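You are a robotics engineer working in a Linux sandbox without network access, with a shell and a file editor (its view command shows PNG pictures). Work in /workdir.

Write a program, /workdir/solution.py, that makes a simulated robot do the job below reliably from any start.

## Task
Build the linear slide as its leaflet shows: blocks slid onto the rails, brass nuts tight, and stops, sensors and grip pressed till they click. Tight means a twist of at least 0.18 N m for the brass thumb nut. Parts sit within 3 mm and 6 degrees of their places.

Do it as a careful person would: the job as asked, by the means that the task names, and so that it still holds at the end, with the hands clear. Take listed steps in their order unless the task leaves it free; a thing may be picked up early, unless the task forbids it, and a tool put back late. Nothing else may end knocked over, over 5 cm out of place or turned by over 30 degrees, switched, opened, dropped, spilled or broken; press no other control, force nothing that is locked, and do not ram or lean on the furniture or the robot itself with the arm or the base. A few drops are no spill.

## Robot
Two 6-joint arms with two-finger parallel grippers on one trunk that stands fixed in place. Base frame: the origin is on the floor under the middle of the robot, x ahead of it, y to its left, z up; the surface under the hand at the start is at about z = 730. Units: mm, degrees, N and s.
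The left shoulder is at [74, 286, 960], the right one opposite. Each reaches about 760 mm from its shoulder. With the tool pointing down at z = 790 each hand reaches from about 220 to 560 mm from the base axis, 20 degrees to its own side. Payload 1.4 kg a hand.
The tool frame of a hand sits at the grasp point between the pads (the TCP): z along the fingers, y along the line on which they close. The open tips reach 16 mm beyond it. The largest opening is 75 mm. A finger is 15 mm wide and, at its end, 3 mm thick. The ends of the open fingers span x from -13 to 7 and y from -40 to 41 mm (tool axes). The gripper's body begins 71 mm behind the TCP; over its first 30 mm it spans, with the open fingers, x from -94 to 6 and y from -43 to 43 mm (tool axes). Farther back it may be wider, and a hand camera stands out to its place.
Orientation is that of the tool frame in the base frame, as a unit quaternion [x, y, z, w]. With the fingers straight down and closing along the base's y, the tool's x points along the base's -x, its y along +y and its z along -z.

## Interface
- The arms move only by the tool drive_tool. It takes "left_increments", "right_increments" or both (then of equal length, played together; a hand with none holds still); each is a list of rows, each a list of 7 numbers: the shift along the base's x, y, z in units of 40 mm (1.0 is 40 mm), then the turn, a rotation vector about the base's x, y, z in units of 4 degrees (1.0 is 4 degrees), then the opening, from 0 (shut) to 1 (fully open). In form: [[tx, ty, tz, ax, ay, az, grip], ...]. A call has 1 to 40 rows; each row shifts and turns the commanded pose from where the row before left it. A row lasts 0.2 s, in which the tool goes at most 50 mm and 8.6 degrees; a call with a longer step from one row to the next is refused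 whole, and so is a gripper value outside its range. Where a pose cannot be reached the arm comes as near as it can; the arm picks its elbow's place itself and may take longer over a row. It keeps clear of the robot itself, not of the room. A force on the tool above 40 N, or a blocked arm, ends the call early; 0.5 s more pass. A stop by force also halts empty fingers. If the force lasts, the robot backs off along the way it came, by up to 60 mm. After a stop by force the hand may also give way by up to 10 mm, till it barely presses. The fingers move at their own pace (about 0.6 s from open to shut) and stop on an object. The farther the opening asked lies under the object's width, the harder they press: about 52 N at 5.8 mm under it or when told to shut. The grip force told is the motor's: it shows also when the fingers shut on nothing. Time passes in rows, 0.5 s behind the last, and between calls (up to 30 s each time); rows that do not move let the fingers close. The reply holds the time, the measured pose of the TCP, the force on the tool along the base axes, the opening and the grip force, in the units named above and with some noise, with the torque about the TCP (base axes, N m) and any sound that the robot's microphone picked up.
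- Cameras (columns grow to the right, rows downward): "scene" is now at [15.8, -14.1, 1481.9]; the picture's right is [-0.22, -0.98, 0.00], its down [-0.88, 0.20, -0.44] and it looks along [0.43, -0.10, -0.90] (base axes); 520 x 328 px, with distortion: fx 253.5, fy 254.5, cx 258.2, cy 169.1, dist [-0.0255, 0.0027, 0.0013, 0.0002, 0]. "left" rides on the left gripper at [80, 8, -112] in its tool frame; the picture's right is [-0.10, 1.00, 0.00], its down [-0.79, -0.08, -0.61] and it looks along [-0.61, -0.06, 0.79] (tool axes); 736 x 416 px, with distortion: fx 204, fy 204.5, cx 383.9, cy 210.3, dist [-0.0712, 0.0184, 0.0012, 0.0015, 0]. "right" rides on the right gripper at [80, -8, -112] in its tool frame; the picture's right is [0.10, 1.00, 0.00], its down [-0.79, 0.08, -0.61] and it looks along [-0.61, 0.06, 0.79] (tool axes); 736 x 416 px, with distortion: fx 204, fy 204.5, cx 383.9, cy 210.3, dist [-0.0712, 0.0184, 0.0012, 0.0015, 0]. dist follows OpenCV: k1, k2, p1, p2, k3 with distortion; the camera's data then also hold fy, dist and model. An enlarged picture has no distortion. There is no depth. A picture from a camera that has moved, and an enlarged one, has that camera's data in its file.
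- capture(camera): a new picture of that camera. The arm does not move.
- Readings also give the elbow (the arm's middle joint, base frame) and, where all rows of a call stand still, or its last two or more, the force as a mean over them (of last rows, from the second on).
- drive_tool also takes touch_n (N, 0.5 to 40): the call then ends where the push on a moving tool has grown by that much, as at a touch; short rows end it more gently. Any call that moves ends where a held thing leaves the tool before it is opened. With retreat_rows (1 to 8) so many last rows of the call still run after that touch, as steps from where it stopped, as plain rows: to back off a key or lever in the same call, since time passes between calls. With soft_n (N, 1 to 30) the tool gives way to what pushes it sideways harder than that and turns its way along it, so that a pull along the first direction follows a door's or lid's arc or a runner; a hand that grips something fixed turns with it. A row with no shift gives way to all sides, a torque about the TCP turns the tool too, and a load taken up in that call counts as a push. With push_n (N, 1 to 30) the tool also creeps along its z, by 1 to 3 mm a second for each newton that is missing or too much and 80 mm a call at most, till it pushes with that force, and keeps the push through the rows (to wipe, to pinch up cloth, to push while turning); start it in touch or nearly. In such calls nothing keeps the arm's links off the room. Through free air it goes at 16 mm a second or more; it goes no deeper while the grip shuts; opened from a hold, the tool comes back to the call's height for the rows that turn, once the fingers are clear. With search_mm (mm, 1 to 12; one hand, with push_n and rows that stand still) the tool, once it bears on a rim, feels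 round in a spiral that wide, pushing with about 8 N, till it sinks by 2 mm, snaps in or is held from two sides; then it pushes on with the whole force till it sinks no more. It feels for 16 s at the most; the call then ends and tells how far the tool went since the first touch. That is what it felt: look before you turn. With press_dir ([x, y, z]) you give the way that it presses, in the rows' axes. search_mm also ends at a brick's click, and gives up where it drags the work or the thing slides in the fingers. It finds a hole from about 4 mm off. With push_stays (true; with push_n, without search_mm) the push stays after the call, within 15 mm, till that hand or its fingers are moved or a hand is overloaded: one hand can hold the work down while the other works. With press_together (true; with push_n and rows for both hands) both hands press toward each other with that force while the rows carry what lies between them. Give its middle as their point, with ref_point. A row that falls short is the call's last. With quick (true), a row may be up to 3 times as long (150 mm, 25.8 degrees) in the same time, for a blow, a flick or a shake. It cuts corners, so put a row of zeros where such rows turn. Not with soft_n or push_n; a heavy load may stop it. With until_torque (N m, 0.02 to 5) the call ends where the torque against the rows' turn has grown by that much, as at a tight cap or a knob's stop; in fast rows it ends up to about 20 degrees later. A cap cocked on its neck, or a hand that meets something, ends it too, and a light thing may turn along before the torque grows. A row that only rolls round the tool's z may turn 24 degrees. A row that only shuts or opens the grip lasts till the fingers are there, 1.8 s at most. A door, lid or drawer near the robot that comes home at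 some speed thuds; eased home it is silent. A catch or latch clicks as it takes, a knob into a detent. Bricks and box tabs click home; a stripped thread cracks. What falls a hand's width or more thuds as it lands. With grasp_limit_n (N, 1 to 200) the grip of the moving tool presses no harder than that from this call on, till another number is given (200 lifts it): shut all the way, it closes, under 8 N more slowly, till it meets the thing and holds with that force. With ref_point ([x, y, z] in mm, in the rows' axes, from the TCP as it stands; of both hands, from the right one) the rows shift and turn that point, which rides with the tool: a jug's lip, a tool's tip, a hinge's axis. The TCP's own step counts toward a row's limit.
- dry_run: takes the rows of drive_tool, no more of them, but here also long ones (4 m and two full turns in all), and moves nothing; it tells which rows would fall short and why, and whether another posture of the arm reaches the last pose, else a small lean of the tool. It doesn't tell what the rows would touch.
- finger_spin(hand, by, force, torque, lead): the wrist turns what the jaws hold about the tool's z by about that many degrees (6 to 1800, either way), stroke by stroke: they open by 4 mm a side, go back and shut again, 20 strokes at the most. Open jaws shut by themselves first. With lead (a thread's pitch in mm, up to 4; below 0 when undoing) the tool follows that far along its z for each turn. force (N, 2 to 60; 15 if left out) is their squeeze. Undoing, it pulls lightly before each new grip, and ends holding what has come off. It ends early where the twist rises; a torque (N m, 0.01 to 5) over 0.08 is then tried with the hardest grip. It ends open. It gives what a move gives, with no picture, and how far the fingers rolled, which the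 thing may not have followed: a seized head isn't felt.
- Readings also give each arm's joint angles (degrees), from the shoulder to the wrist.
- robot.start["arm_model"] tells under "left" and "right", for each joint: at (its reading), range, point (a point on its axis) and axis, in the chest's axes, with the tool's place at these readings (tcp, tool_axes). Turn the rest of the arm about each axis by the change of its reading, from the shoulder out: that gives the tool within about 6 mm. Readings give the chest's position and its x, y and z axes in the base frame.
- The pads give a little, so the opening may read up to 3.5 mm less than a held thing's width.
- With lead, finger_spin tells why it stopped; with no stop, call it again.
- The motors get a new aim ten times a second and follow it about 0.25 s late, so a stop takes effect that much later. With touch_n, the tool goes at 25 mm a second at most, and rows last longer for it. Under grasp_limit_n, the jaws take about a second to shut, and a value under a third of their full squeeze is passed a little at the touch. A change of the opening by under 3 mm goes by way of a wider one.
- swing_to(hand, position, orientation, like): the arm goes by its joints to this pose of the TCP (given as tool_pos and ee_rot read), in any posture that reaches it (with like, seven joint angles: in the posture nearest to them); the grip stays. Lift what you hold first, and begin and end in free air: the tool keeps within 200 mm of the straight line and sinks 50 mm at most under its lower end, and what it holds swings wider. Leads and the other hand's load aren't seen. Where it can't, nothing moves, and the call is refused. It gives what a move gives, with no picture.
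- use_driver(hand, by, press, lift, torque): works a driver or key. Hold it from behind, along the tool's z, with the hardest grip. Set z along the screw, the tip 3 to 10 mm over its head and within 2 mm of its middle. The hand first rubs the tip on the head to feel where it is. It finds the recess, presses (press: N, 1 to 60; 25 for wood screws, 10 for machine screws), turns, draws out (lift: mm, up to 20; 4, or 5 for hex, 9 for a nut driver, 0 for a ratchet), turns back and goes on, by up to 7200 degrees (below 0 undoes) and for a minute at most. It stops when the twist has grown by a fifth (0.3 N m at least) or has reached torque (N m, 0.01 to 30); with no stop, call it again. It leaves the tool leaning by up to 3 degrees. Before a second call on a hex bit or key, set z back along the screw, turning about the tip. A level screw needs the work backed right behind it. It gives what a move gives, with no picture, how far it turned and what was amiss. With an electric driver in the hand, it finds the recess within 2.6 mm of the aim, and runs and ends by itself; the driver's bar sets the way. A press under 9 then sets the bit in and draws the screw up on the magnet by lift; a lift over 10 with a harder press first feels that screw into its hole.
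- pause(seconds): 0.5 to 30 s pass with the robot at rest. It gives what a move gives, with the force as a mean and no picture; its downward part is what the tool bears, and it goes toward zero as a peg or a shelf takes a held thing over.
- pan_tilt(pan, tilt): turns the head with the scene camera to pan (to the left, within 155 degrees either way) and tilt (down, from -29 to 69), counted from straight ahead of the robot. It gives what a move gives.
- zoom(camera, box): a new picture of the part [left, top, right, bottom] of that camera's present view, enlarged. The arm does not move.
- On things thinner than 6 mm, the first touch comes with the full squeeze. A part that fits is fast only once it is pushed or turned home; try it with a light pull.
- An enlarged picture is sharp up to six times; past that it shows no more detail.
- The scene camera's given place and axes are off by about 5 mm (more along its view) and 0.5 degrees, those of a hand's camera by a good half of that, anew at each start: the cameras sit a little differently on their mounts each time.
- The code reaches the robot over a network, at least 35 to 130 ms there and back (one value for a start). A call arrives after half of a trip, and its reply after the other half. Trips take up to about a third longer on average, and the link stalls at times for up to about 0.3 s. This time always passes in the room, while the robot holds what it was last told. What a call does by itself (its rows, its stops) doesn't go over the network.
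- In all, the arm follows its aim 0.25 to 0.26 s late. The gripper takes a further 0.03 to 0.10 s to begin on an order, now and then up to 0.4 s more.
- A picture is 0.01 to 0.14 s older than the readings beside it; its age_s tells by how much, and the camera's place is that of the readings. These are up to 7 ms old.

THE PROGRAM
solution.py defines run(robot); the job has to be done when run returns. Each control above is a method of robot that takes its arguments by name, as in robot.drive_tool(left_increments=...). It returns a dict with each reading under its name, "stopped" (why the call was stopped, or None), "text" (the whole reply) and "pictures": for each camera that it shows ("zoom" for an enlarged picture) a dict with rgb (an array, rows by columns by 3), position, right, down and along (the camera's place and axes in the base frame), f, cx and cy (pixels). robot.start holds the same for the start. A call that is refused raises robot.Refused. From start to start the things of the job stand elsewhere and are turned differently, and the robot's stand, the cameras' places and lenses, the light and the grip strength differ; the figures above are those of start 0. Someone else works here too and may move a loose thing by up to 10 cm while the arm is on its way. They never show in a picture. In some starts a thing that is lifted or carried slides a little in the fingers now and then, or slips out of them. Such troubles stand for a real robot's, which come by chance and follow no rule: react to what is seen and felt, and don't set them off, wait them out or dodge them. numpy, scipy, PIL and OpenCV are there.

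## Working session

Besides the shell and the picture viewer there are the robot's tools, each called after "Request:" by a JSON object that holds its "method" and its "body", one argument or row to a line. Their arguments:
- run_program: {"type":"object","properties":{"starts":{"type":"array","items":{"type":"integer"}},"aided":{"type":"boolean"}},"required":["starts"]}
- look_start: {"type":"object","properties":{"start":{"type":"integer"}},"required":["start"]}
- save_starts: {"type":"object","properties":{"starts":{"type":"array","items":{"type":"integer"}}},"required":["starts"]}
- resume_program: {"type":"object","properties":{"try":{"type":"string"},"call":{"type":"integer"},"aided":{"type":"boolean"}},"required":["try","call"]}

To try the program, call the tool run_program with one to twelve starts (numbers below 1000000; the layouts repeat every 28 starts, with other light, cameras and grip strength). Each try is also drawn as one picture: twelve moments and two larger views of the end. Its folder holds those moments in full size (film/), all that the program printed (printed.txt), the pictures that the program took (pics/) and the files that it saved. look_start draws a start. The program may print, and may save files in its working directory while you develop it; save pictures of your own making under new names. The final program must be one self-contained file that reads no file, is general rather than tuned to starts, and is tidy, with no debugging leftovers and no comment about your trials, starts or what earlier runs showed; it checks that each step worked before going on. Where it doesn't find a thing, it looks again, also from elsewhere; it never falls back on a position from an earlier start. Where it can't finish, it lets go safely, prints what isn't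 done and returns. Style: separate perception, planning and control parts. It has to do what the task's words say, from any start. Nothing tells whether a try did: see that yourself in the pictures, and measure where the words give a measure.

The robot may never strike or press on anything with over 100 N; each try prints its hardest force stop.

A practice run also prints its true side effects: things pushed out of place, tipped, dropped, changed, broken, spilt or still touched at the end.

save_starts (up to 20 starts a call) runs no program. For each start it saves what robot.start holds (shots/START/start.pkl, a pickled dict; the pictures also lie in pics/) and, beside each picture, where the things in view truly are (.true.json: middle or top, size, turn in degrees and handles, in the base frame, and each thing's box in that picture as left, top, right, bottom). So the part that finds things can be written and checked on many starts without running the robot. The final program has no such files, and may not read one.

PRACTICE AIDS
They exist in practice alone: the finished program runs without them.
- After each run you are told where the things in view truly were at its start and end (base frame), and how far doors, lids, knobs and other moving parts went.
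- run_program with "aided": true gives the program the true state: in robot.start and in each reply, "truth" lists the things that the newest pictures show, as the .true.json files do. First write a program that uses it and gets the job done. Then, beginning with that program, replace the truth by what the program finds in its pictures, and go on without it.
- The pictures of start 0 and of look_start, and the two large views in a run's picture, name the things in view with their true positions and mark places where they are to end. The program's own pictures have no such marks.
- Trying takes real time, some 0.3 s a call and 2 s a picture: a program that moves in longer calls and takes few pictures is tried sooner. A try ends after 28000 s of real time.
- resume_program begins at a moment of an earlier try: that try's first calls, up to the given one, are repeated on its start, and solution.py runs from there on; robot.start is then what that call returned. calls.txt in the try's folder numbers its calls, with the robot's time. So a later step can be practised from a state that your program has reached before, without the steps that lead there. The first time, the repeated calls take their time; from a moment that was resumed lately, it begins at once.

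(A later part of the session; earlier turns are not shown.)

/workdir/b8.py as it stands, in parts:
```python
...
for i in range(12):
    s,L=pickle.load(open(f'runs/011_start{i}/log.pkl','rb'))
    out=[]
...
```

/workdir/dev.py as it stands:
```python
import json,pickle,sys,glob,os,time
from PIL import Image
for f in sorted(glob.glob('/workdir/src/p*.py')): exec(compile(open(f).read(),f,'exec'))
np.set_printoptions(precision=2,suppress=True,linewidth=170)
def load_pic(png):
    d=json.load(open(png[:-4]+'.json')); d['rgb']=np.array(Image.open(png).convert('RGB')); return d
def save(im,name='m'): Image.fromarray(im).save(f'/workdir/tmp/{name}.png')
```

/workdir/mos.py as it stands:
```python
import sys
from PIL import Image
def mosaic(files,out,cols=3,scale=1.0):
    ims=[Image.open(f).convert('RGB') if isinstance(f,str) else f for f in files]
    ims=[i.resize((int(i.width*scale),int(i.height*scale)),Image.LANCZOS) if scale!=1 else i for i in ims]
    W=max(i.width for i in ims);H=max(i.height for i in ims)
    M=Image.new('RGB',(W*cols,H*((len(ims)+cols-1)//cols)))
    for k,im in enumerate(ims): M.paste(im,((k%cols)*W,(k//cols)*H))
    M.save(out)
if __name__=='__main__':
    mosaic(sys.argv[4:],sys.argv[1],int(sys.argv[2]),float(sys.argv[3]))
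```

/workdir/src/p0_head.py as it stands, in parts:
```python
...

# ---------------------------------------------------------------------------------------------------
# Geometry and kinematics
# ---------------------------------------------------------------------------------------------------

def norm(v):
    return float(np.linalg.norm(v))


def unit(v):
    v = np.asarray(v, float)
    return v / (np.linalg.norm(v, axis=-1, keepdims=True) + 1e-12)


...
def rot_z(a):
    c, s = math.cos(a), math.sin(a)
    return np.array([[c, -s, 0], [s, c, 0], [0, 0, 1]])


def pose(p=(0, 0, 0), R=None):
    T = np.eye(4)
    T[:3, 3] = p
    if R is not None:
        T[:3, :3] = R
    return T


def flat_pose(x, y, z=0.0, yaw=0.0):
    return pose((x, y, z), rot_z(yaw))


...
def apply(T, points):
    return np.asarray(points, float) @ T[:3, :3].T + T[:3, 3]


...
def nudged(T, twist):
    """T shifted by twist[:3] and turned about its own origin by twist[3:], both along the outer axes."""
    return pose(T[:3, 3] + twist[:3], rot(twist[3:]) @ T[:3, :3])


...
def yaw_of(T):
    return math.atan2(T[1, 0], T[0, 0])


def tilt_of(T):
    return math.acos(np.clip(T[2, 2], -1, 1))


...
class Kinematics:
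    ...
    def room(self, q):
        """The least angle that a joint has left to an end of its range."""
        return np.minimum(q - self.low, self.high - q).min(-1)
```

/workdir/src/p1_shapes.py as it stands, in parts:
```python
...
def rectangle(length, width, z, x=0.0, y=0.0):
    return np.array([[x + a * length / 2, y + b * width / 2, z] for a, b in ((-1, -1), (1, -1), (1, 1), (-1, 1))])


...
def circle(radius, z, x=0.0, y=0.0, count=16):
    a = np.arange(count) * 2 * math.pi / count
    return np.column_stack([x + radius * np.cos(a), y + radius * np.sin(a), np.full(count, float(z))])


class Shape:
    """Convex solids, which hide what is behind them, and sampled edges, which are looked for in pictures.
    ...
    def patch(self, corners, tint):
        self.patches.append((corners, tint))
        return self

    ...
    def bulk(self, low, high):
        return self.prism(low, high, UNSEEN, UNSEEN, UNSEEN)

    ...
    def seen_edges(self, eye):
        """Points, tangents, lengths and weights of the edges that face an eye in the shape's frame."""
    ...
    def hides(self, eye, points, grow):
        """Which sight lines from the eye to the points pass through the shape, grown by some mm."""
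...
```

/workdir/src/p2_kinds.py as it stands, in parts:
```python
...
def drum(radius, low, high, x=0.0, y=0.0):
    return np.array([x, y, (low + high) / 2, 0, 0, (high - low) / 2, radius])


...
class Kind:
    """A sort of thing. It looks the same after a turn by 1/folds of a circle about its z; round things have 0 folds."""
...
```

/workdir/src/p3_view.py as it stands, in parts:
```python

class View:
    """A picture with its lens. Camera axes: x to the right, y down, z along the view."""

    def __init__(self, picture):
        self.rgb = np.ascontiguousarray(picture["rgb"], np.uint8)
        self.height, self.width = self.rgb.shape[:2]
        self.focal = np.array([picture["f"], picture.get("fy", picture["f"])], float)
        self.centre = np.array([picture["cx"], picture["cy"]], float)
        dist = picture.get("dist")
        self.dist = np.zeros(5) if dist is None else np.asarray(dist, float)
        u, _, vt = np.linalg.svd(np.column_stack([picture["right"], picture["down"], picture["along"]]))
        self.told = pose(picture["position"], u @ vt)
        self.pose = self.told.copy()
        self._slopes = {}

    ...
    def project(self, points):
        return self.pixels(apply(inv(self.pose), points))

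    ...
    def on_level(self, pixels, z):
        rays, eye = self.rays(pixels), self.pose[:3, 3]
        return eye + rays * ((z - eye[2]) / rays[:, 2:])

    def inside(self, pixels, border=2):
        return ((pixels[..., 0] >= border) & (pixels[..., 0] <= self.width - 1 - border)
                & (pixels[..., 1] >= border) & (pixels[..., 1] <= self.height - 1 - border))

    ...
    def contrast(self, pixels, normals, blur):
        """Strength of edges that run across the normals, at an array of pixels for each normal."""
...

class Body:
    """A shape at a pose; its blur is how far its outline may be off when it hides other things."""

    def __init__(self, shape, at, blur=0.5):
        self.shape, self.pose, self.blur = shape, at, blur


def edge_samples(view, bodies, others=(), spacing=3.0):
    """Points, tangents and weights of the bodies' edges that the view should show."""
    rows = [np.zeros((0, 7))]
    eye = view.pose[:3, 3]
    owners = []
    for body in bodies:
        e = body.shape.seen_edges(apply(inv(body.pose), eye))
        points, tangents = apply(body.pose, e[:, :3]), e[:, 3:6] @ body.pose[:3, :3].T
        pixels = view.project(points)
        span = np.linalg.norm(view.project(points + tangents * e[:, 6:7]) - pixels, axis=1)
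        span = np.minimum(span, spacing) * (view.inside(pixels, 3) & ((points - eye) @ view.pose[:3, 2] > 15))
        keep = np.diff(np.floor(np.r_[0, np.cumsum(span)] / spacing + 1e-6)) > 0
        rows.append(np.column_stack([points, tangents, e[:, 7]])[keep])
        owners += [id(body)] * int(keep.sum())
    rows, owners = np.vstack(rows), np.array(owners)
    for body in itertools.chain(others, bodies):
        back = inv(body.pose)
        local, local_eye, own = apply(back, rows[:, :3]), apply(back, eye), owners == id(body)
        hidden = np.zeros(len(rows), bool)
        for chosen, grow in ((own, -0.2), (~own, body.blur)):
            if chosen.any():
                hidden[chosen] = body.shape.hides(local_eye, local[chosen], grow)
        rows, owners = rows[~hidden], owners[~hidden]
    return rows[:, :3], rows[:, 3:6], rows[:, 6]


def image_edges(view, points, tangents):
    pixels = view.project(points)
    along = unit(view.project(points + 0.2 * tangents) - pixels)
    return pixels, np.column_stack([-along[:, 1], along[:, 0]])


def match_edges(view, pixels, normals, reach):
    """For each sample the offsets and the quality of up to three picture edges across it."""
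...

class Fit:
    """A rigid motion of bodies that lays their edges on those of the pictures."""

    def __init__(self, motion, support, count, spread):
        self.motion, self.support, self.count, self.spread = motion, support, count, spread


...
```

View /workdir/tmp/m.png

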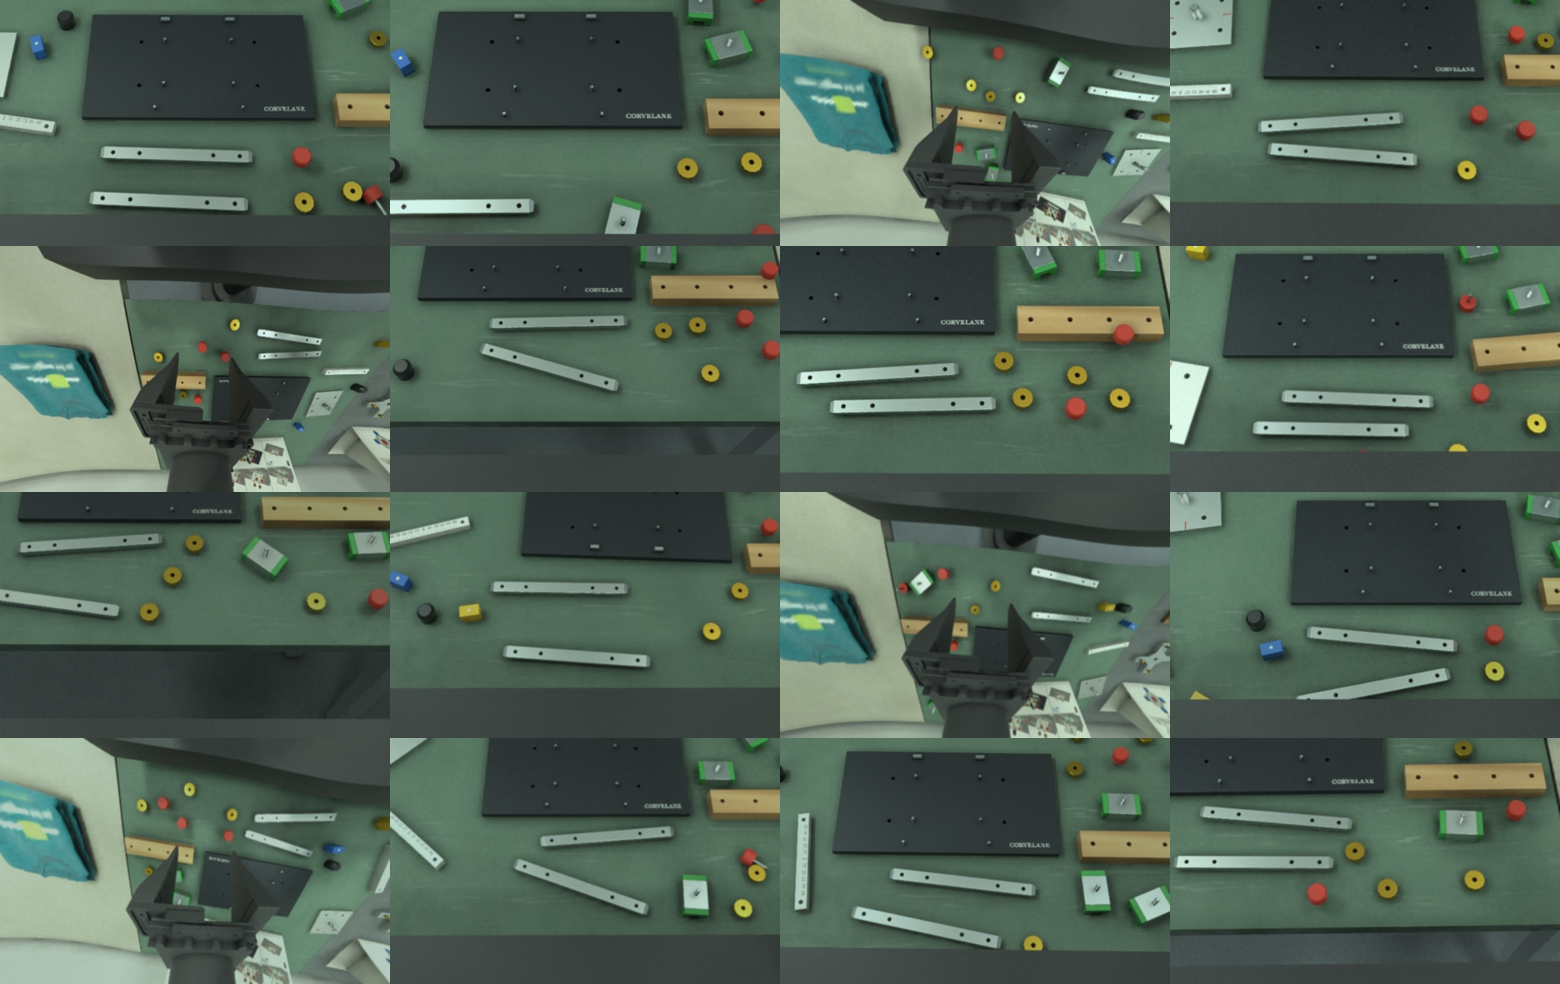

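```bash
cd /workdir; export OMP_NUM_THREADS=1; python - <<'E'
s=open('src/p3_view.py').read()
a=s.index('class View:'); b=s.index('class Body:')
view=s[a:b]
view=view.replace('''    def inside(self''','''    def scale_at(self, point):
        """Pixels per mm at a point."""
        return self.focal[0] / max((point - self.pose[:3, 3]) @ self.pose[:3, 2], 20.0)

    def inside(self''')
m=s[s.index('def image_edges'):s.index('class Fit:')]
open('src/p3_view.py','w').write('''

# ---------------------------------------------------------------------------------------------------
# Perception: laying models on pictures
# ---------------------------------------------------------------------------------------------------

'''+view+'''class Body:
    """A shape at a pose; its blur is how far its outline may be off when it hides other things."""

    def __init__(self, shape, at, blur=0.7):
        self.shape, self.pose, self.blur = shape, at, blur

    def moved(self, motion):
        return Body(self.shape, motion @ self.pose, self.blur)

    def in_view(self, view):
        local = apply(inv(view.pose) @ self.pose, self.shape.corners)
        pixels = view.pixels(local)
        return local[:, 2].max() > 0 and np.all(pixels.max(0) > 0) and np.all(pixels.min(0) < (view.width, view.height))


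def edge_samples(view, bodies, others=(), spacing=3.0):
    """Points, tangents and weights of the bodies' edges that the view should show."""
    rows, owners, eye = [np.zeros((0, 7))], [], view.pose[:3, 3]
    bodies = [body for body in bodies if body.in_view(view)]
    for body in bodies:
        e = body.shape.seen_edges(apply(inv(body.pose), eye))
        points, tangents = apply(body.pose, e[:, :3]), e[:, 3:6] @ body.pose[:3, :3].T
        pixels = view.project(points)
        span = np.linalg.norm(view.project(points + tangents * e[:, 6:7]) - pixels, axis=1)
        span = np.minimum(span, spacing) * (view.inside(pixels, 3) & (unit(points - eye) @ view.pose[:3, 2] > 0.35))
        keep = np.diff(np.floor(np.r_[0, np.cumsum(span)] / spacing + 1e-6)) > 0
        rows.append(np.column_stack([points, tangents, e[:, 7]])[keep])
        owners += [id(body)] * int(keep.sum())
    rows, owners = np.vstack(rows), np.array(owners)
    for body in [other for other in others if other.in_view(view)] + bodies:
        back = inv(body.pose)
        local, local_eye, own = apply(back, rows[:, :3]), apply(back, eye), owners == id(body)
        hidden = np.zeros(len(rows), bool)
        for chosen, grow in ((own, -0.2), (~own, body.blur)):
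            if chosen.any():
                hidden[chosen] = body.shape.hides(local_eye, local[chosen], grow)
        rows, owners = rows[~hidden], owners[~hidden]
    return rows[:, :3], rows[:, 3:6], rows[:, 6]


'''+m+'''def slack(shift, turn, axes=np.eye(4)):
    """The covariance of a twist, from its spreads in mm and degrees along the axes of a pose."""
    spread = np.r_[np.broadcast_to(shift, 3), np.broadcast_to(turn, 3) * DEG]
    root = np.kron(np.eye(2), axes[:3, :3]) * np.maximum(spread, [1e-3] * 3 + [1e-5] * 3)
    return root @ root.T


def motion_about(point, twist):
    return nudged(pose(point), twist) @ pose(-point)


def pixel_rates(view, points, about):
    """How the points' pixels move with a twist about a point."""
    pixels = view.project(points)
    rate = np.stack([(view.project(points + 0.1 * axis) - pixels) / 0.1 for axis in np.eye(3)], -1)
    return np.concatenate([rate, np.cross((points - about)[:, None], rate)], -1)


class Fit:
    """A twist about a point that lays edges on a picture, with the share of them that it shows and their number."""

    def __init__(self, about, twist, cov, support=0.0, count=0.0):
        self.twist, self.cov, self.support, self.count = twist, cov, support, count
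        self.motion = motion_about(about, twist)

    def good(self, support=0.6, count=25):
        return self.support >= support and self.count >= count


def align(view, samples, about, cov, twist, reaches):
    """Refines a twist, searching so many pixels to each side of the edges in each round."""
    home, home_tangents, weights = samples
    prior = np.linalg.inv(cov)
    for reach in reaches:
        motion = motion_about(about, twist)
        points = apply(motion, home)
        pixels, normals = image_edges(view, points, home_tangents @ motion[:3, :3].T)
        J = np.einsum("ni,nij->nj", normals, pixel_rates(view, points, about + twist[:3]))
        offsets, quality = match_edges(view, pixels, normals, reach)
        step = np.zeros(6)
        for scale in np.geomspace(reach * 0.8, max(reach * 0.25, 0.7), 5):
            belief = quality / (1 + ((offsets - (J @ step)[:, None]) / scale) ** 2) ** 2
            pick = (np.arange(len(J)), belief.argmax(1))
            w = weights * belief[pick] * 0.25 / scale ** 2
            info = (J.T * w) @ J + prior
            step = np.linalg.solve(info, (J.T * w) @ offsets[pick] - prior @ twist)
        twist = twist + step
    close = quality * (np.abs(offsets - (J @ step)[:, None]) < 1.0 + 0.2 * view.scale_at(points.mean(0)))
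    support = weights @ np.minimum(2 * close.max(1), 1) / weights.sum()
    return Fit(about, twist, np.linalg.inv(info), float(support), float(weights.sum()))


def likely_shifts(view, samples, spread):
    """The shifts in pixels, within a covariance, that bring most edges onto edges of the picture."""
    points, tangents, weights = (column[::len(column) // 200 + 1] for column in samples)
    pixels, normals = image_edges(view, points, tangents)
    reach = np.clip(3.2 * np.sqrt(np.diag(spread)), 2, 70)
    step = max(1.5, reach.max() / 16)
    shifts = np.stack(np.meshgrid(*(np.arange(-int(r / step), int(r / step) + 1) * step for r in reach)), -1)
    flat = shifts.reshape(-1, 2)
    score = weights @ np.minimum(view.contrast(pixels[:, None] + flat, normals, 1.3 if step < 2.5 else 2.2), 8)
    score = score * (1 - 0.015 * np.sum(flat @ np.linalg.inv(spread) * flat, 1))
    score = score.reshape(shifts.shape[:2]).astype(np.float32)
    peaks = (score >= cv2.dilate(score, np.ones((3, 3)))) & (score >= min(0.75 * score.max(), score.max()))
    return shifts[peaks][np.argsort(-score[peaks])[:3]]


def locate(view, bodies, others, about, cov):
    """Fits bodies, which move as one by a twist of the given covariance, to a view."""
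    samples = edge_samples(view, bodies, others)
    if len(samples[0]) < 8:
        return Fit(about, np.zeros(6), cov)
    rates = pixel_rates(view, samples[0], about)
    mean = rates.mean(0)
    spread = mean @ cov @ mean.T + 0.3 * np.eye(2)
    gain = cov @ mean.T @ np.linalg.inv(spread)
    rest = math.sqrt(max(np.einsum("nij,jk,nik->", rates, cov - gain @ mean @ cov, rates) / len(rates), 0))
    reaches = [reach for reach in (16, 10, 6) if reach < 3 * rest] + [4, 2.5]
    best = None
    for shift in likely_shifts(view, samples, spread):
        fit = align(view, samples, about, cov, gain @ shift, reaches)
        if best is None or fit.support > best.support + 0.01:
            best = fit
        if best.support > 0.88:
            break
    if norm(mean @ best.twist) > 4:
        points, tangents, weights = edge_samples(view, [body.moved(best.motion) for body in bodies], others)
        if len(points) < 8:
            return Fit(about, np.zeros(6), cov)
        samples = (apply(inv(best.motion), points), tangents @ best.motion[:3, :3], weights)
    return align(view, samples, about, cov, best.twist, [2.5, 2])
''')
E
cat > src/p4_find.py <<'E'


# ---------------------------------------------------------------------------------------------------
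# Perception: finding things
# ---------------------------------------------------------------------------------------------------

MAT_RGB = np.array([92.0, 108.0, 95.0])
ROBOT = Kind("robot", 1, None, 1, Shape().bulk(rectangle(320, 890, 790), rectangle(320, 890, 845)),
             [box(300, 876, 795, 840)] + [drum(49, 840, 1000, 60, a * 300) for a in SIGNS])


class Thing(Body):
    """A thing in the room. A part is fitted once it sits in its place in the slide."""

    def __init__(self, kind, at, score=1.0):
        super().__init__(kind.shape, at)
        self.kind, self.score, self.fitted = kind, score, False

    @property
    def middle(self):
        return apply(self.pose, self.kind.middle)

    def distance(self, points):
        """Signed distance of points from the thing."""
        local = apply(inv(self.pose), points)
        nearest = np.inf
        for volume in self.kind.volumes:
            beyond = np.abs(local - volume[:3]) - volume[3:6]
            x, y, z = beyond[..., 0], beyond[..., 1], beyond[..., 2]
            flat = np.hypot(np.maximum(x, 0), np.maximum(y, 0)) + np.minimum(np.maximum(x, y), 0) - volume[6]
            nearest = np.minimum(nearest, np.hypot(np.maximum(flat, 0), np.maximum(z, 0))
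                                 + np.minimum(np.maximum(flat, z), 0))
        return nearest


class World:
    """What is known of the room."""

    def __init__(self):
        self.robot = Thing(ROBOT, np.eye(4))
        self.bed = self.holder = self.leaflet = self.outline = None
        self.parts = []

    def things(self, without=None):
        return [t for t in (self.bed, self.holder, self.leaflet, *self.parts) if t is not None and t is not without]

    def loose(self, kind=None):
        return [part for part in self.parts if not part.fitted and kind in (None, part.kind)]

    def fitted(self, kind=None):
        return [part for part in self.parts if part.fitted and kind in (None, part.kind)]

    def missing(self, kind):
        return kind.count - sum(thing.kind is kind for thing in self.things())

    def on_mat(self, point):
        """How far a point lies within the mat's outline."""
        return cv2.pointPolygonTest(self.outline, (float(point[0]), float(point[1])), True)

    def ground(self, point):
        """The height of the firm, flat surface at a place."""
        level = MAT_Z
        for thing in (self.bed, self.holder, *self.fitted(TABLE)):
            if thing is not None and thing.distance(np.r_[point[:2], thing.middle[2]]) < 0:
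                level = max(level, thing.middle[2] + thing.kind.volumes[0][5])
        return level


def stitch(wide, tiles, box_, zoom):
    """One large view of a box of a wide view, from enlarged tiles of it."""
    size = (int((box_[2] - box_[0]) * zoom), int((box_[3] - box_[1]) * zoom))
    focal, centre = wide.focal[0] * zoom, (wide.centre - box_[:2]) * zoom
    grid = np.stack(np.meshgrid(np.arange(size[0]), np.arange(size[1])), -1).astype(np.float32)
    rays = np.dstack([(grid - centre) / focal, np.ones(size[::-1])]) * 1000
    coarse = cv2.remap(wide.rgb, wide.pixels(rays).astype(np.float32), None, cv2.INTER_LINEAR).astype(np.float32)
    total, weight = coarse * 1e-3, np.full(size[::-1], 1e-3, np.float32)
    to_rays = np.linalg.inv([[focal, 0, centre[0]], [0, focal, centre[1]], [0, 0, 1]])
    for tile in tiles:
        lens = np.array([[tile.focal[0], 0, tile.centre[0]], [0, tile.focal[1], tile.centre[1]], [0, 0, 1]])
        warp = lens @ tile.told[:3, :3].T @ wide.told[:3, :3] @ to_rays
        ramps = [np.minimum(np.arange(n), np.arange(n)[::-1]).clip(1, 20) - 1.0 for n in (tile.height, tile.width)]
        image, share = (cv2.warpPerspective(a.astype(np.float32), warp, size, flags=mode | cv2.WARP_INVERSE_MAP)
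                        for a, mode in ((tile.rgb, cv2.INTER_CUBIC), (np.outer(*ramps), cv2.INTER_LINEAR)))
        if np.any(share > 0):
            total += image * share[..., None] * np.median(coarse[share > 0] / (image[share > 0] + 0.5))
            weight += share
    right, down, along, position = wide.told[:3].T
    return View({"rgb": np.clip(total / weight[..., None], 0, 255), "f": focal, "cx": centre[0], "cy": centre[1],
                 "right": right, "down": down, "along": along, "position": position})


def colour_masks(view):
    """Classes of colour, judged against the green mat so that light and colour cast do not matter."""
    image = cv2.GaussianBlur(view.rgb.astype(np.float32), (0, 0), 0.8) + 2
    r, g, b = np.moveaxis(image, 2, 0)
    greenish = (g > 1.08 * r) & (g > 1.04 * b) & (g < 1.4 * r) & (g > 55)
    if greenish.mean() > 0.02:
        r, g, b = np.moveaxis(image * (MAT_RGB / np.median(image[greenish], 0)).astype(np.float32), 2, 0)
    level = (r + g + b) / MAT_RGB.sum()
    return {"red": (r > 1.55 * g) & (r > 1.55 * b) & (g < 1.45 * b),
            "yellow": (g > 1.45 * b) & (r > 0.95 * g) & (r < 1.55 * g) & (g - b > 1.2 * (r - g)),
            "wood": (r > 1.17 * g) & (r < 1.6 * g) & (g > 1.2 * b) & (g - b < 1.6 * (r - g)),
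            "blue": (b > 1.6 * r) & (b > 1.3 * g),
            "green": (g > 1.45 * r) & (g > 1.35 * b),
            "light": (r > 1.25 * MAT_RGB[0]) & (g < 1.11 * r) & (r < 1.12 * b),
            "dark": (level < 0.72) & (g < 1.06 * b) & (b < 1.45 * r) & (r < 1.3 * g) | (level < 0.4),
            "mat": (g > 1.08 * r) & (g > 1.06 * b) & (g < 1.45 * r) & (level > 0.5)}


def blobs(mask, least):
    """The pixels of each patch of a mask with at least so many of them, the largest first."""
    _, labels, stats, _ = cv2.connectedComponentsWithStats(mask.astype(np.uint8), connectivity=4)
    for i in np.argsort(-stats[1:, 4]) + 1:
        x, y, w, h, area = stats[i]
        if area >= least:
            yield np.argwhere(labels[y:y + h, x:x + w] == i)[:, ::-1] + (x, y)


def fill(image, pixels, value):
    hull = cv2.convexHull(np.round(np.clip(pixels, -3000, 5000) * 16).astype(np.int32))
    cv2.fillConvexPoly(image, hull, value, shift=4)


def silhouette(view, bodies):
    image = np.zeros((view.height, view.width), np.uint8)
    for body in bodies:
        for corners, _ in body.shape.patches:
            local = apply(inv(view.pose) @ body.pose, corners)
            if local[:, 2].max() > 5:
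                fill(image, view.pixels(local), 1)
    return cv2.dilate(image, np.ones((3, 3))) > 0


def hidden_by(view, bodies):
    """Where bodies, which may reach behind the camera, hide the mat."""
    grid = np.stack(np.meshgrid(np.arange(3, view.width, 6), np.arange(3, view.height, 6)), -1)
    rays, eye = view.rays(grid), view.pose[:3, 3]
    hidden = unit(rays)[:, 2] > -0.05
    points = eye + rays * np.abs((eye[2] - MAT_Z) / (rays[:, 2:] + 1e-9))
    for body in bodies:
        hidden |= body.shape.hides(apply(inv(body.pose), eye), apply(inv(body.pose), points), body.blur)
    hidden = cv2.dilate(hidden.reshape(grid.shape[:2]).astype(np.uint8), np.ones((3, 3)))
    return cv2.resize(hidden, (view.width, view.height), interpolation=cv2.INTER_NEAREST) > 0


def mat_outline(view):
    """The mat's outline on the floor plan, from the large green patches of a view."""
    mask = cv2.morphologyEx(colour_masks(view)["mat"].astype(np.uint8), cv2.MORPH_OPEN, np.ones((5, 5)))
    found = list(blobs(mask, 0.08 * max(mask.sum(), 2000)))
    if not found:
        return None
    return cv2.convexHull(view.on_level(np.vstack(found)[::7], MAT_Z)[:, :2].astype(np.float32))


def find_leaflet(view, world):
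    """The leaflet's board, by the line on which the largest white patch over the mat stands."""
    over = np.zeros((view.height, view.width), np.uint8)
    fill(over, view.project(np.c_[world.outline[:, 0], np.full(len(world.outline), MAT_Z)]), 1)
    masks = colour_masks(view)
    pale = (view.rgb[..., 2] > 1.3 * np.median(view.rgb[masks["mat"]][:, 2])) & ~masks["mat"]
    for pixels in blobs(pale & (cv2.erode(over, np.ones((15, 15))) > 0), 0.04 * over.sum()):
        spots = view.on_level(pixels[::3], MAT_Z)[:, :2]
        spots = spots[np.argsort(spots[:, 0])]
        foot = spots[np.unique(np.round(spots[:, 1] / 4), return_index=True)[1]]
        lines = [(a, unit(b - a)) for a, b in zip(foot, foot[25:])]
        near = [np.abs((foot - a) @ (d[1], -d[0])) < 3 for a, d in lines]
        if near and max(n.sum() for n in near) > 45:
            foot = foot[max(near, key=np.sum)]
            along, width = foot[0] - foot[-1], norm(foot[0] - foot[-1]) + 12
            shape = Shape().bulk(rectangle(width, 10, 0, y=2), rectangle(width, 10, 290, y=95))
            kind = Kind("leaflet", 1, None, 1, shape, [box(width, 200, 0, 90, y=100), box(width, 180, 90, 290, y=110)])
            return Thing(kind, flat_pose(*(foot[0] + foot[-1]) / 2, MAT_Z, math.atan2(along[1], along[0])))
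    return None


class Finder:
    """Explains the coloured patches of a view by things that rest on the mat or on the bed."""

    def __init__(self, view, world, known, screens=()):
        self.view, self.world, self.masks = view, world, colour_masks(view)
        self.others = [*known, world.robot, *screens]
        self.unknown = silhouette(view, known) | hidden_by(view, [world.robot, *screens])

    def find(self, wanted):
        """The best things of each kind, up to the numbers wanted."""
        found = []
        for colour in dict.fromkeys(kind.colour for kind, count in wanted.items() if count > 0):
            kinds = [kind for kind in wanted if kind.colour == colour]
            for pixels in itertools.islice(blobs(self.masks[colour] & ~self.unknown, 20), 25):
                for _ in range(4):
                    pixels = pixels[~self.unknown[pixels[:, 1], pixels[:, 0]]]
                    thing = self._explain(pixels, kinds) if len(pixels) >= 20 else None
                    if thing is None:
                        break
                    found.append(thing)
                    self.others.append(thing)
                    self.unknown |= silhouette(self.view, [thing])
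        found.sort(key=lambda thing: -thing.score)
        return [thing for kind, count in wanted.items() for thing in [t for t in found if t.kind is kind][:count]]

    def _explain(self, pixels, kinds):
        view = self.view
        pixel = pixels[np.argmin(np.sum((pixels - pixels.mean(0)) ** 2, 1))]
        spot = view.on_level([pixel], MAT_Z + 20)[0]
        if self.world.on_mat(spot) < -45:
            return None
        area = len(pixels) / view.scale_at(spot) ** 2
        things = []
        for kind in kinds:
            if not 1.2 * kind.size < area < 3 * kind.size ** 2:
                continue
            for rest in kind.rests:
                guesses = []
                for yaw in self._yaws(kind, rest, pixels):
                    at = self._placed(kind, rest, yaw, pixel)
                    score, _, shift = self._match(kind, at, 0.55)
                    guesses.append((score, self._placed(kind, rest, yaw, pixel + shift)))
                guesses.sort(key=lambda guess: -guess[0])
                things += [Thing(kind, at, score) for score, at in guesses[:2] if score > 0.3]
        floor = max([thing.score for thing in things], default=0) - 0.25
        things = [self._refined(thing) for thing in things if thing.score > floor]
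        best = max(things, key=lambda thing: thing.score, default=None)
        return best if best is not None and best.score > 0.66 and self.world.on_mat(best.middle) > -30 else None

    def _yaws(self, kind, rest, pixels):
        upright = abs(rest[2, 2]) > 0.99
        if upright and kind.folds == 0:
            return [0.0]
        period = 360 // kind.folds if upright else 360
        if kind.size < 100:
            return np.arange(0, period, 20) * DEG
        spots = self.view.on_level(cv2.convexHull(pixels.astype(np.int32)), MAT_Z + 12)[:, :2]
        return (cv2.minAreaRect(spots.astype(np.float32))[2] + np.arange(0, period, 90)) * DEG

    def _placed(self, kind, rest, yaw, pixel):
        """The resting pose whose middle shows at a pixel."""
        height, level = apply(rest, kind.middle)[2], MAT_Z
        if kind.size < 180:
            for rise in (47.0, BED_TOP):
                spot = self.view.on_level([pixel], MAT_Z + rise + height)[0]
                if abs(self.world.ground(spot) - MAT_Z - rise) < 6:
                    level = self.world.ground(spot)
                    break
        spot = self.view.on_level([pixel], level + height)[0]
        return flat_pose(spot[0], spot[1], level, yaw) @ rest

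    def _match(self, kind, at, reach):
        """Agreement of a kind's colour pattern with the view, its share in sight, and its best shift in pixels."""
        view, middle = self.view, apply(at, kind.middle)
        size = kind.size * view.scale_at(middle)
        shrink = min(1.5, (50 if kind.size < 100 else 130) / size)
        half, pad = int(0.75 * size * shrink) + 5, int(reach * size * shrink)
        centre, to_camera = view.project(middle), inv(view.pose) @ at
        patches = [(apply(to_camera, corners), tint) for corners, tint in kind.shape.patches]
        paint = np.zeros((2 * half + 1,) * 2, np.uint8)
        for local, tint in sorted(patches, key=lambda patch: (patch[1] != 0, -norm(patch[0].mean(0)))):
            fill(paint, (view.pixels(local) - centre) * shrink + half, tint + 2)
        sure = cv2.erode((paint == 3).astype(np.float32), np.ones((3, 3)))
        ring = cv2.dilate((paint > 0).astype(np.float32), np.ones((7, 7))) * (paint == 0)
        other = cv2.erode((paint == 1).astype(np.float32), np.ones((2, 2)))
        pattern = (sure / (sure.sum() + 1) - 0.6 * ring / (ring.sum() + 1) - 0.4 * other / (other.sum() + 25))
        window = np.array([[shrink, 0, half + pad - centre[0] * shrink], [0, shrink, half + pad - centre[1] * shrink]])
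        x, y = np.clip(centre - (half + pad) / shrink - 2, 0, (view.width - 2, view.height - 2)).astype(int)
        crop = np.s_[y:y + int(2 * (half + pad) / shrink) + 6, x:x + int(2 * (half + pad) / shrink) + 6]
        window[:, 2] += (x * shrink, y * shrink)
        signs = ((2.0 * self.masks[kind.colour][crop] - 1) * ~self.unknown[crop]).astype(np.float32)
        signs = cv2.warpAffine(signs, window, (2 * (half + pad) + 1,) * 2)
        _, score, _, (x, y) = cv2.minMaxLoc(cv2.matchTemplate(signs, pattern, cv2.TM_CCORR))
        known = signs[y:y + len(paint), x:x + len(paint)] != 0
        weight = max(np.abs(pattern)[known].sum(), 0.6 * np.abs(pattern).sum())
        return score / weight, sure[known].sum() / (sure.sum() + 1), np.array([x - pad, y - pad]) / shrink

    def _refined(self, guess):
        kind, upright = guess.kind, tilt_of(guess.pose) < 0.1
        cov = slack((1.5 + kind.size / 60,) * 2 + (0,), (0, 0, 9 if kind.size < 100 else 2))
        fit = locate(self.view, [guess], self.others, guess.middle, cov)
        at = fit.motion @ guess.pose
        agreement, share, _ = self._match(kind, at, 0)
        doubt = 0 if upright else 0.015 if kind is STOP else 0.06
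        return Thing(kind, at, (agreement + fit.support) / 2 - doubt - max(0.65 - share, 0))


def bar_reads_forward(view, at):
    """Above 0 if the scale bar's figures, its darkest marks, lie on the side of its -y."""
    across = np.arange(-5.5, 5.6, 0.5)
    grid = np.stack(np.meshgrid(np.arange(-52, 52, 0.5), across, [14.0]), -1)[:, :, 0]
    face = cv2.remap(view.rgb, view.project(apply(at, grid)).astype(np.float32), None, cv2.INTER_LINEAR).mean(2)
    darkness = np.percentile(face, 90, axis=1) - np.percentile(face, 15, axis=1)
    return -float(darkness @ np.sign(across) / (darkness.sum() + 1e-6))


def read_layout(view, world):
    """Finds the bed, the leaflet and the holder, and corrects the view's pose so that the bed lies flat."""
    world.leaflet = find_leaflet(view, world)
    beds = Finder(view, world, world.things()).find({BED: 1})
    if not beds:
        return False
    ways = [Thing(BED, beds[0].pose @ pose(R=rot_z(yaw))) for yaw in (0, math.pi)]
    fits = [locate(view, [bed], [], bed.middle, slack((4, 3, 7), (0.5, 0.5, 1))) for bed in ways]
    bed, fit = max(zip(ways, fits), key=lambda pair: pair[1].support)
    seen = fit.motion @ bed.pose
    world.bed = Thing(BED, flat_pose(seen[0, 3], seen[1, 3], MAT_Z, yaw_of(seen)))
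    view.pose = world.bed.pose @ inv(seen) @ view.pose
    world.leaflet = find_leaflet(view, world)
    world.holder = next(iter(Finder(view, world, world.things()).find({HOLDER: 1})), None)
    return True
E
cat >> dev.py <<'E'
def overlay(v,bodies,others=(),k=1,im=None,col=(255,0,255),sp=4):
    if im is None: im=cv2.resize(v.rgb,None,fx=k,fy=k,interpolation=cv2.INTER_CUBIC)
    p,t,w=edge_samples(v,bodies,others,sp)
    for x,y in (v.project(p)+.5)*k-.5: cv2.circle(im,(int(round(x)),int(round(y))),0 if k==1 else 1,col,-1)
    return im
def brief(t): return '%s(%d,%d,%d|%d,%d|%.2f)'%(t.kind.name[:6],*t.middle,round(yaw_of(t.pose)/DEG),round(tilt_of(t.pose)/DEG),t.score)
E
cat > b9.py <<'E'
from dev import *
from mos import mosaic
ims=[]
for i in map(int,sys.argv[1:]):
    s,L=pickle.load(open(f'runs/011_start{i}/log.pkl','rb'))
    P=lambda tag:[View(list(r['pictures'].values())[0]) for n,k,r,t in L if isinstance(t,str) and t==tag]
    t0=time.time();wide=P('wide')[0];w=World();w.outline=mat_outline(wide)
    px=wide.project(np.c_[w.outline[:,0],np.full(len(w.outline),MAT_Z)])
    v=stitch(wide,P('tile'),np.r_[px.min(0)-16,px.max(0)+16],3.5);t1=time.time()
    ok=read_layout(v,w);t2=time.time()
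    w.parts=Finder(v,w,w.things()).find({k:k.count+2 for k in PART_KINDS})
    print(i,'t %.1f %.1f %.1f'%(t1-t0,t2-t1,time.time()-t2),*[brief(t) if t else None for t in(w.bed,w.holder,w.leaflet)],{k.name:w.missing(k) for k in PART_KINDS if w.missing(k)},*[brief(t) for t in w.parts if t.score<.85 or tilt_of(t.pose)>.1])
    im=overlay(v,w.things(),sp=2);im[silhouette(v,[w.leaflet] if w.leaflet else [])|hidden_by(v,[w.robot])]//=2;ims.append(Image.fromarray(im))
mosaic(ims[:2],'tmp/m.png',1)
E
rm -f tmp/m*.png; python b9.py 0 4 1 2 3 5 6 7 8 9 10 11
```

```text
0 t 0.3 0.5 2.5 bed(401,-17,736|-90,0|1.00) holder(326,-306,742|90,0|0.99) leafle(684,-33,775|-92,0|1.00) {'block': 1, 'yellow sensor': 1, 'nut': 1} stop(210,-242,741|29,90|0.80)
4 t 0.3 0.5 3.0 bed(457,127,736|-90,0|1.00) holder(383,-161,742|90,0|0.93) leafle(748,58,775|-86,0|1.00) {'stop': 1} grip(261,471,743|0,0|0.73)
1 t 0.2 0.4 2.7 bed(404,29,736|-90,0|1.00) holder(329,-260,742|90,0|0.99) leafle(688,34,775|-100,0|1.00) {'rail': 1, 'block': 1, 'stop': 1} grip(262,226,743|0,0|0.67)
2 t 0.2 0.4 2.9 bed(460,-25,736|-90,0|1.00) holder(384,-315,742|90,0|0.99) leafle(761,-61,775|-90,0|1.00) {} nut(236,-148,737|0,0|0.83)
3 t 0.2 0.4 2.6 bed(504,80,736|-90,0|1.00) holder(431,-209,742|90,0|0.97) leafle(759,81,775|-90,0|1.00) {} scale (419,375,736|119,0|0.81) grip(304,247,743|0,0|0.68)
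5 t 0.2 0.5 2.7 bed(407,27,736|-90,0|1.00) holder(329,-260,742|95,0|1.00) leafle(703,11,775|-87,0|1.00) {'scale bar': 1, 'stop': 1, 'nut': 1} nut(226,-238,737|0,0|0.84) nut(196,-323,737|0,0|0.66) grip(218,406,742|0,0|0.84)
6 t 0.2 0.5 2.6 bed(551,84,736|-90,0|1.00) holder(478,-205,742|90,0|0.77) leafle(842,100,775|-86,0|1.00) {} scale (516,376,736|-76,0|0.77)
7 t 0.2 0.4 2.4 bed(472,-80,736|88,0|1.00) holder(384,-359,742|90,0|0.98) leafle(707,-44,775|-88,0|1.00) {'grip': 1} nut(268,-193,737|0,0|0.84)
8 t 0.2 0.4 2.8 bed(411,-71,736|-90,0|1.00) holder(337,-360,742|90,0|0.98) leafle(676,-93,775|-96,0|1.00) {'yellow sensor': 1, 'nut': 1} rail(207,-22,736|100,0|0.83) nut(229,-183,737|0,0|0.84) grip(300,140,743|0,0|0.67)
9 t 0.2 0.4 2.8 bed(450,-14,736|-90,0|1.00) holder(381,-307,742|90,0|0.97) leafle(722,13,775|-80,0|1.00) {} stop(295,-258,741|65,90|0.83) nut(227,-349,737|0,0|0.84) nut(219,-237,737|0,0|0.82) nut(270,-266,737|0,0|0.82) grip(391,390,743|0,0|0.75)
10 t 0.2 0.4 2.3 bed(400,29,736|-91,0|1.00) holder(323,-258,742|89,0|0.98) leafle(694,41,775|-86,0|1.00) {'yellow sensor': 1, 'nut': 1}
11 t 0.3 0.4 2.9 bed(508,127,736|-89,0|1.00) holder(438,-162,742|91,0|0.99) leafle(765,132,775|-90,0|1.00) {} scale (340,531,736|172,0|0.78) grip(319,385,743|0,0|0.70)
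```

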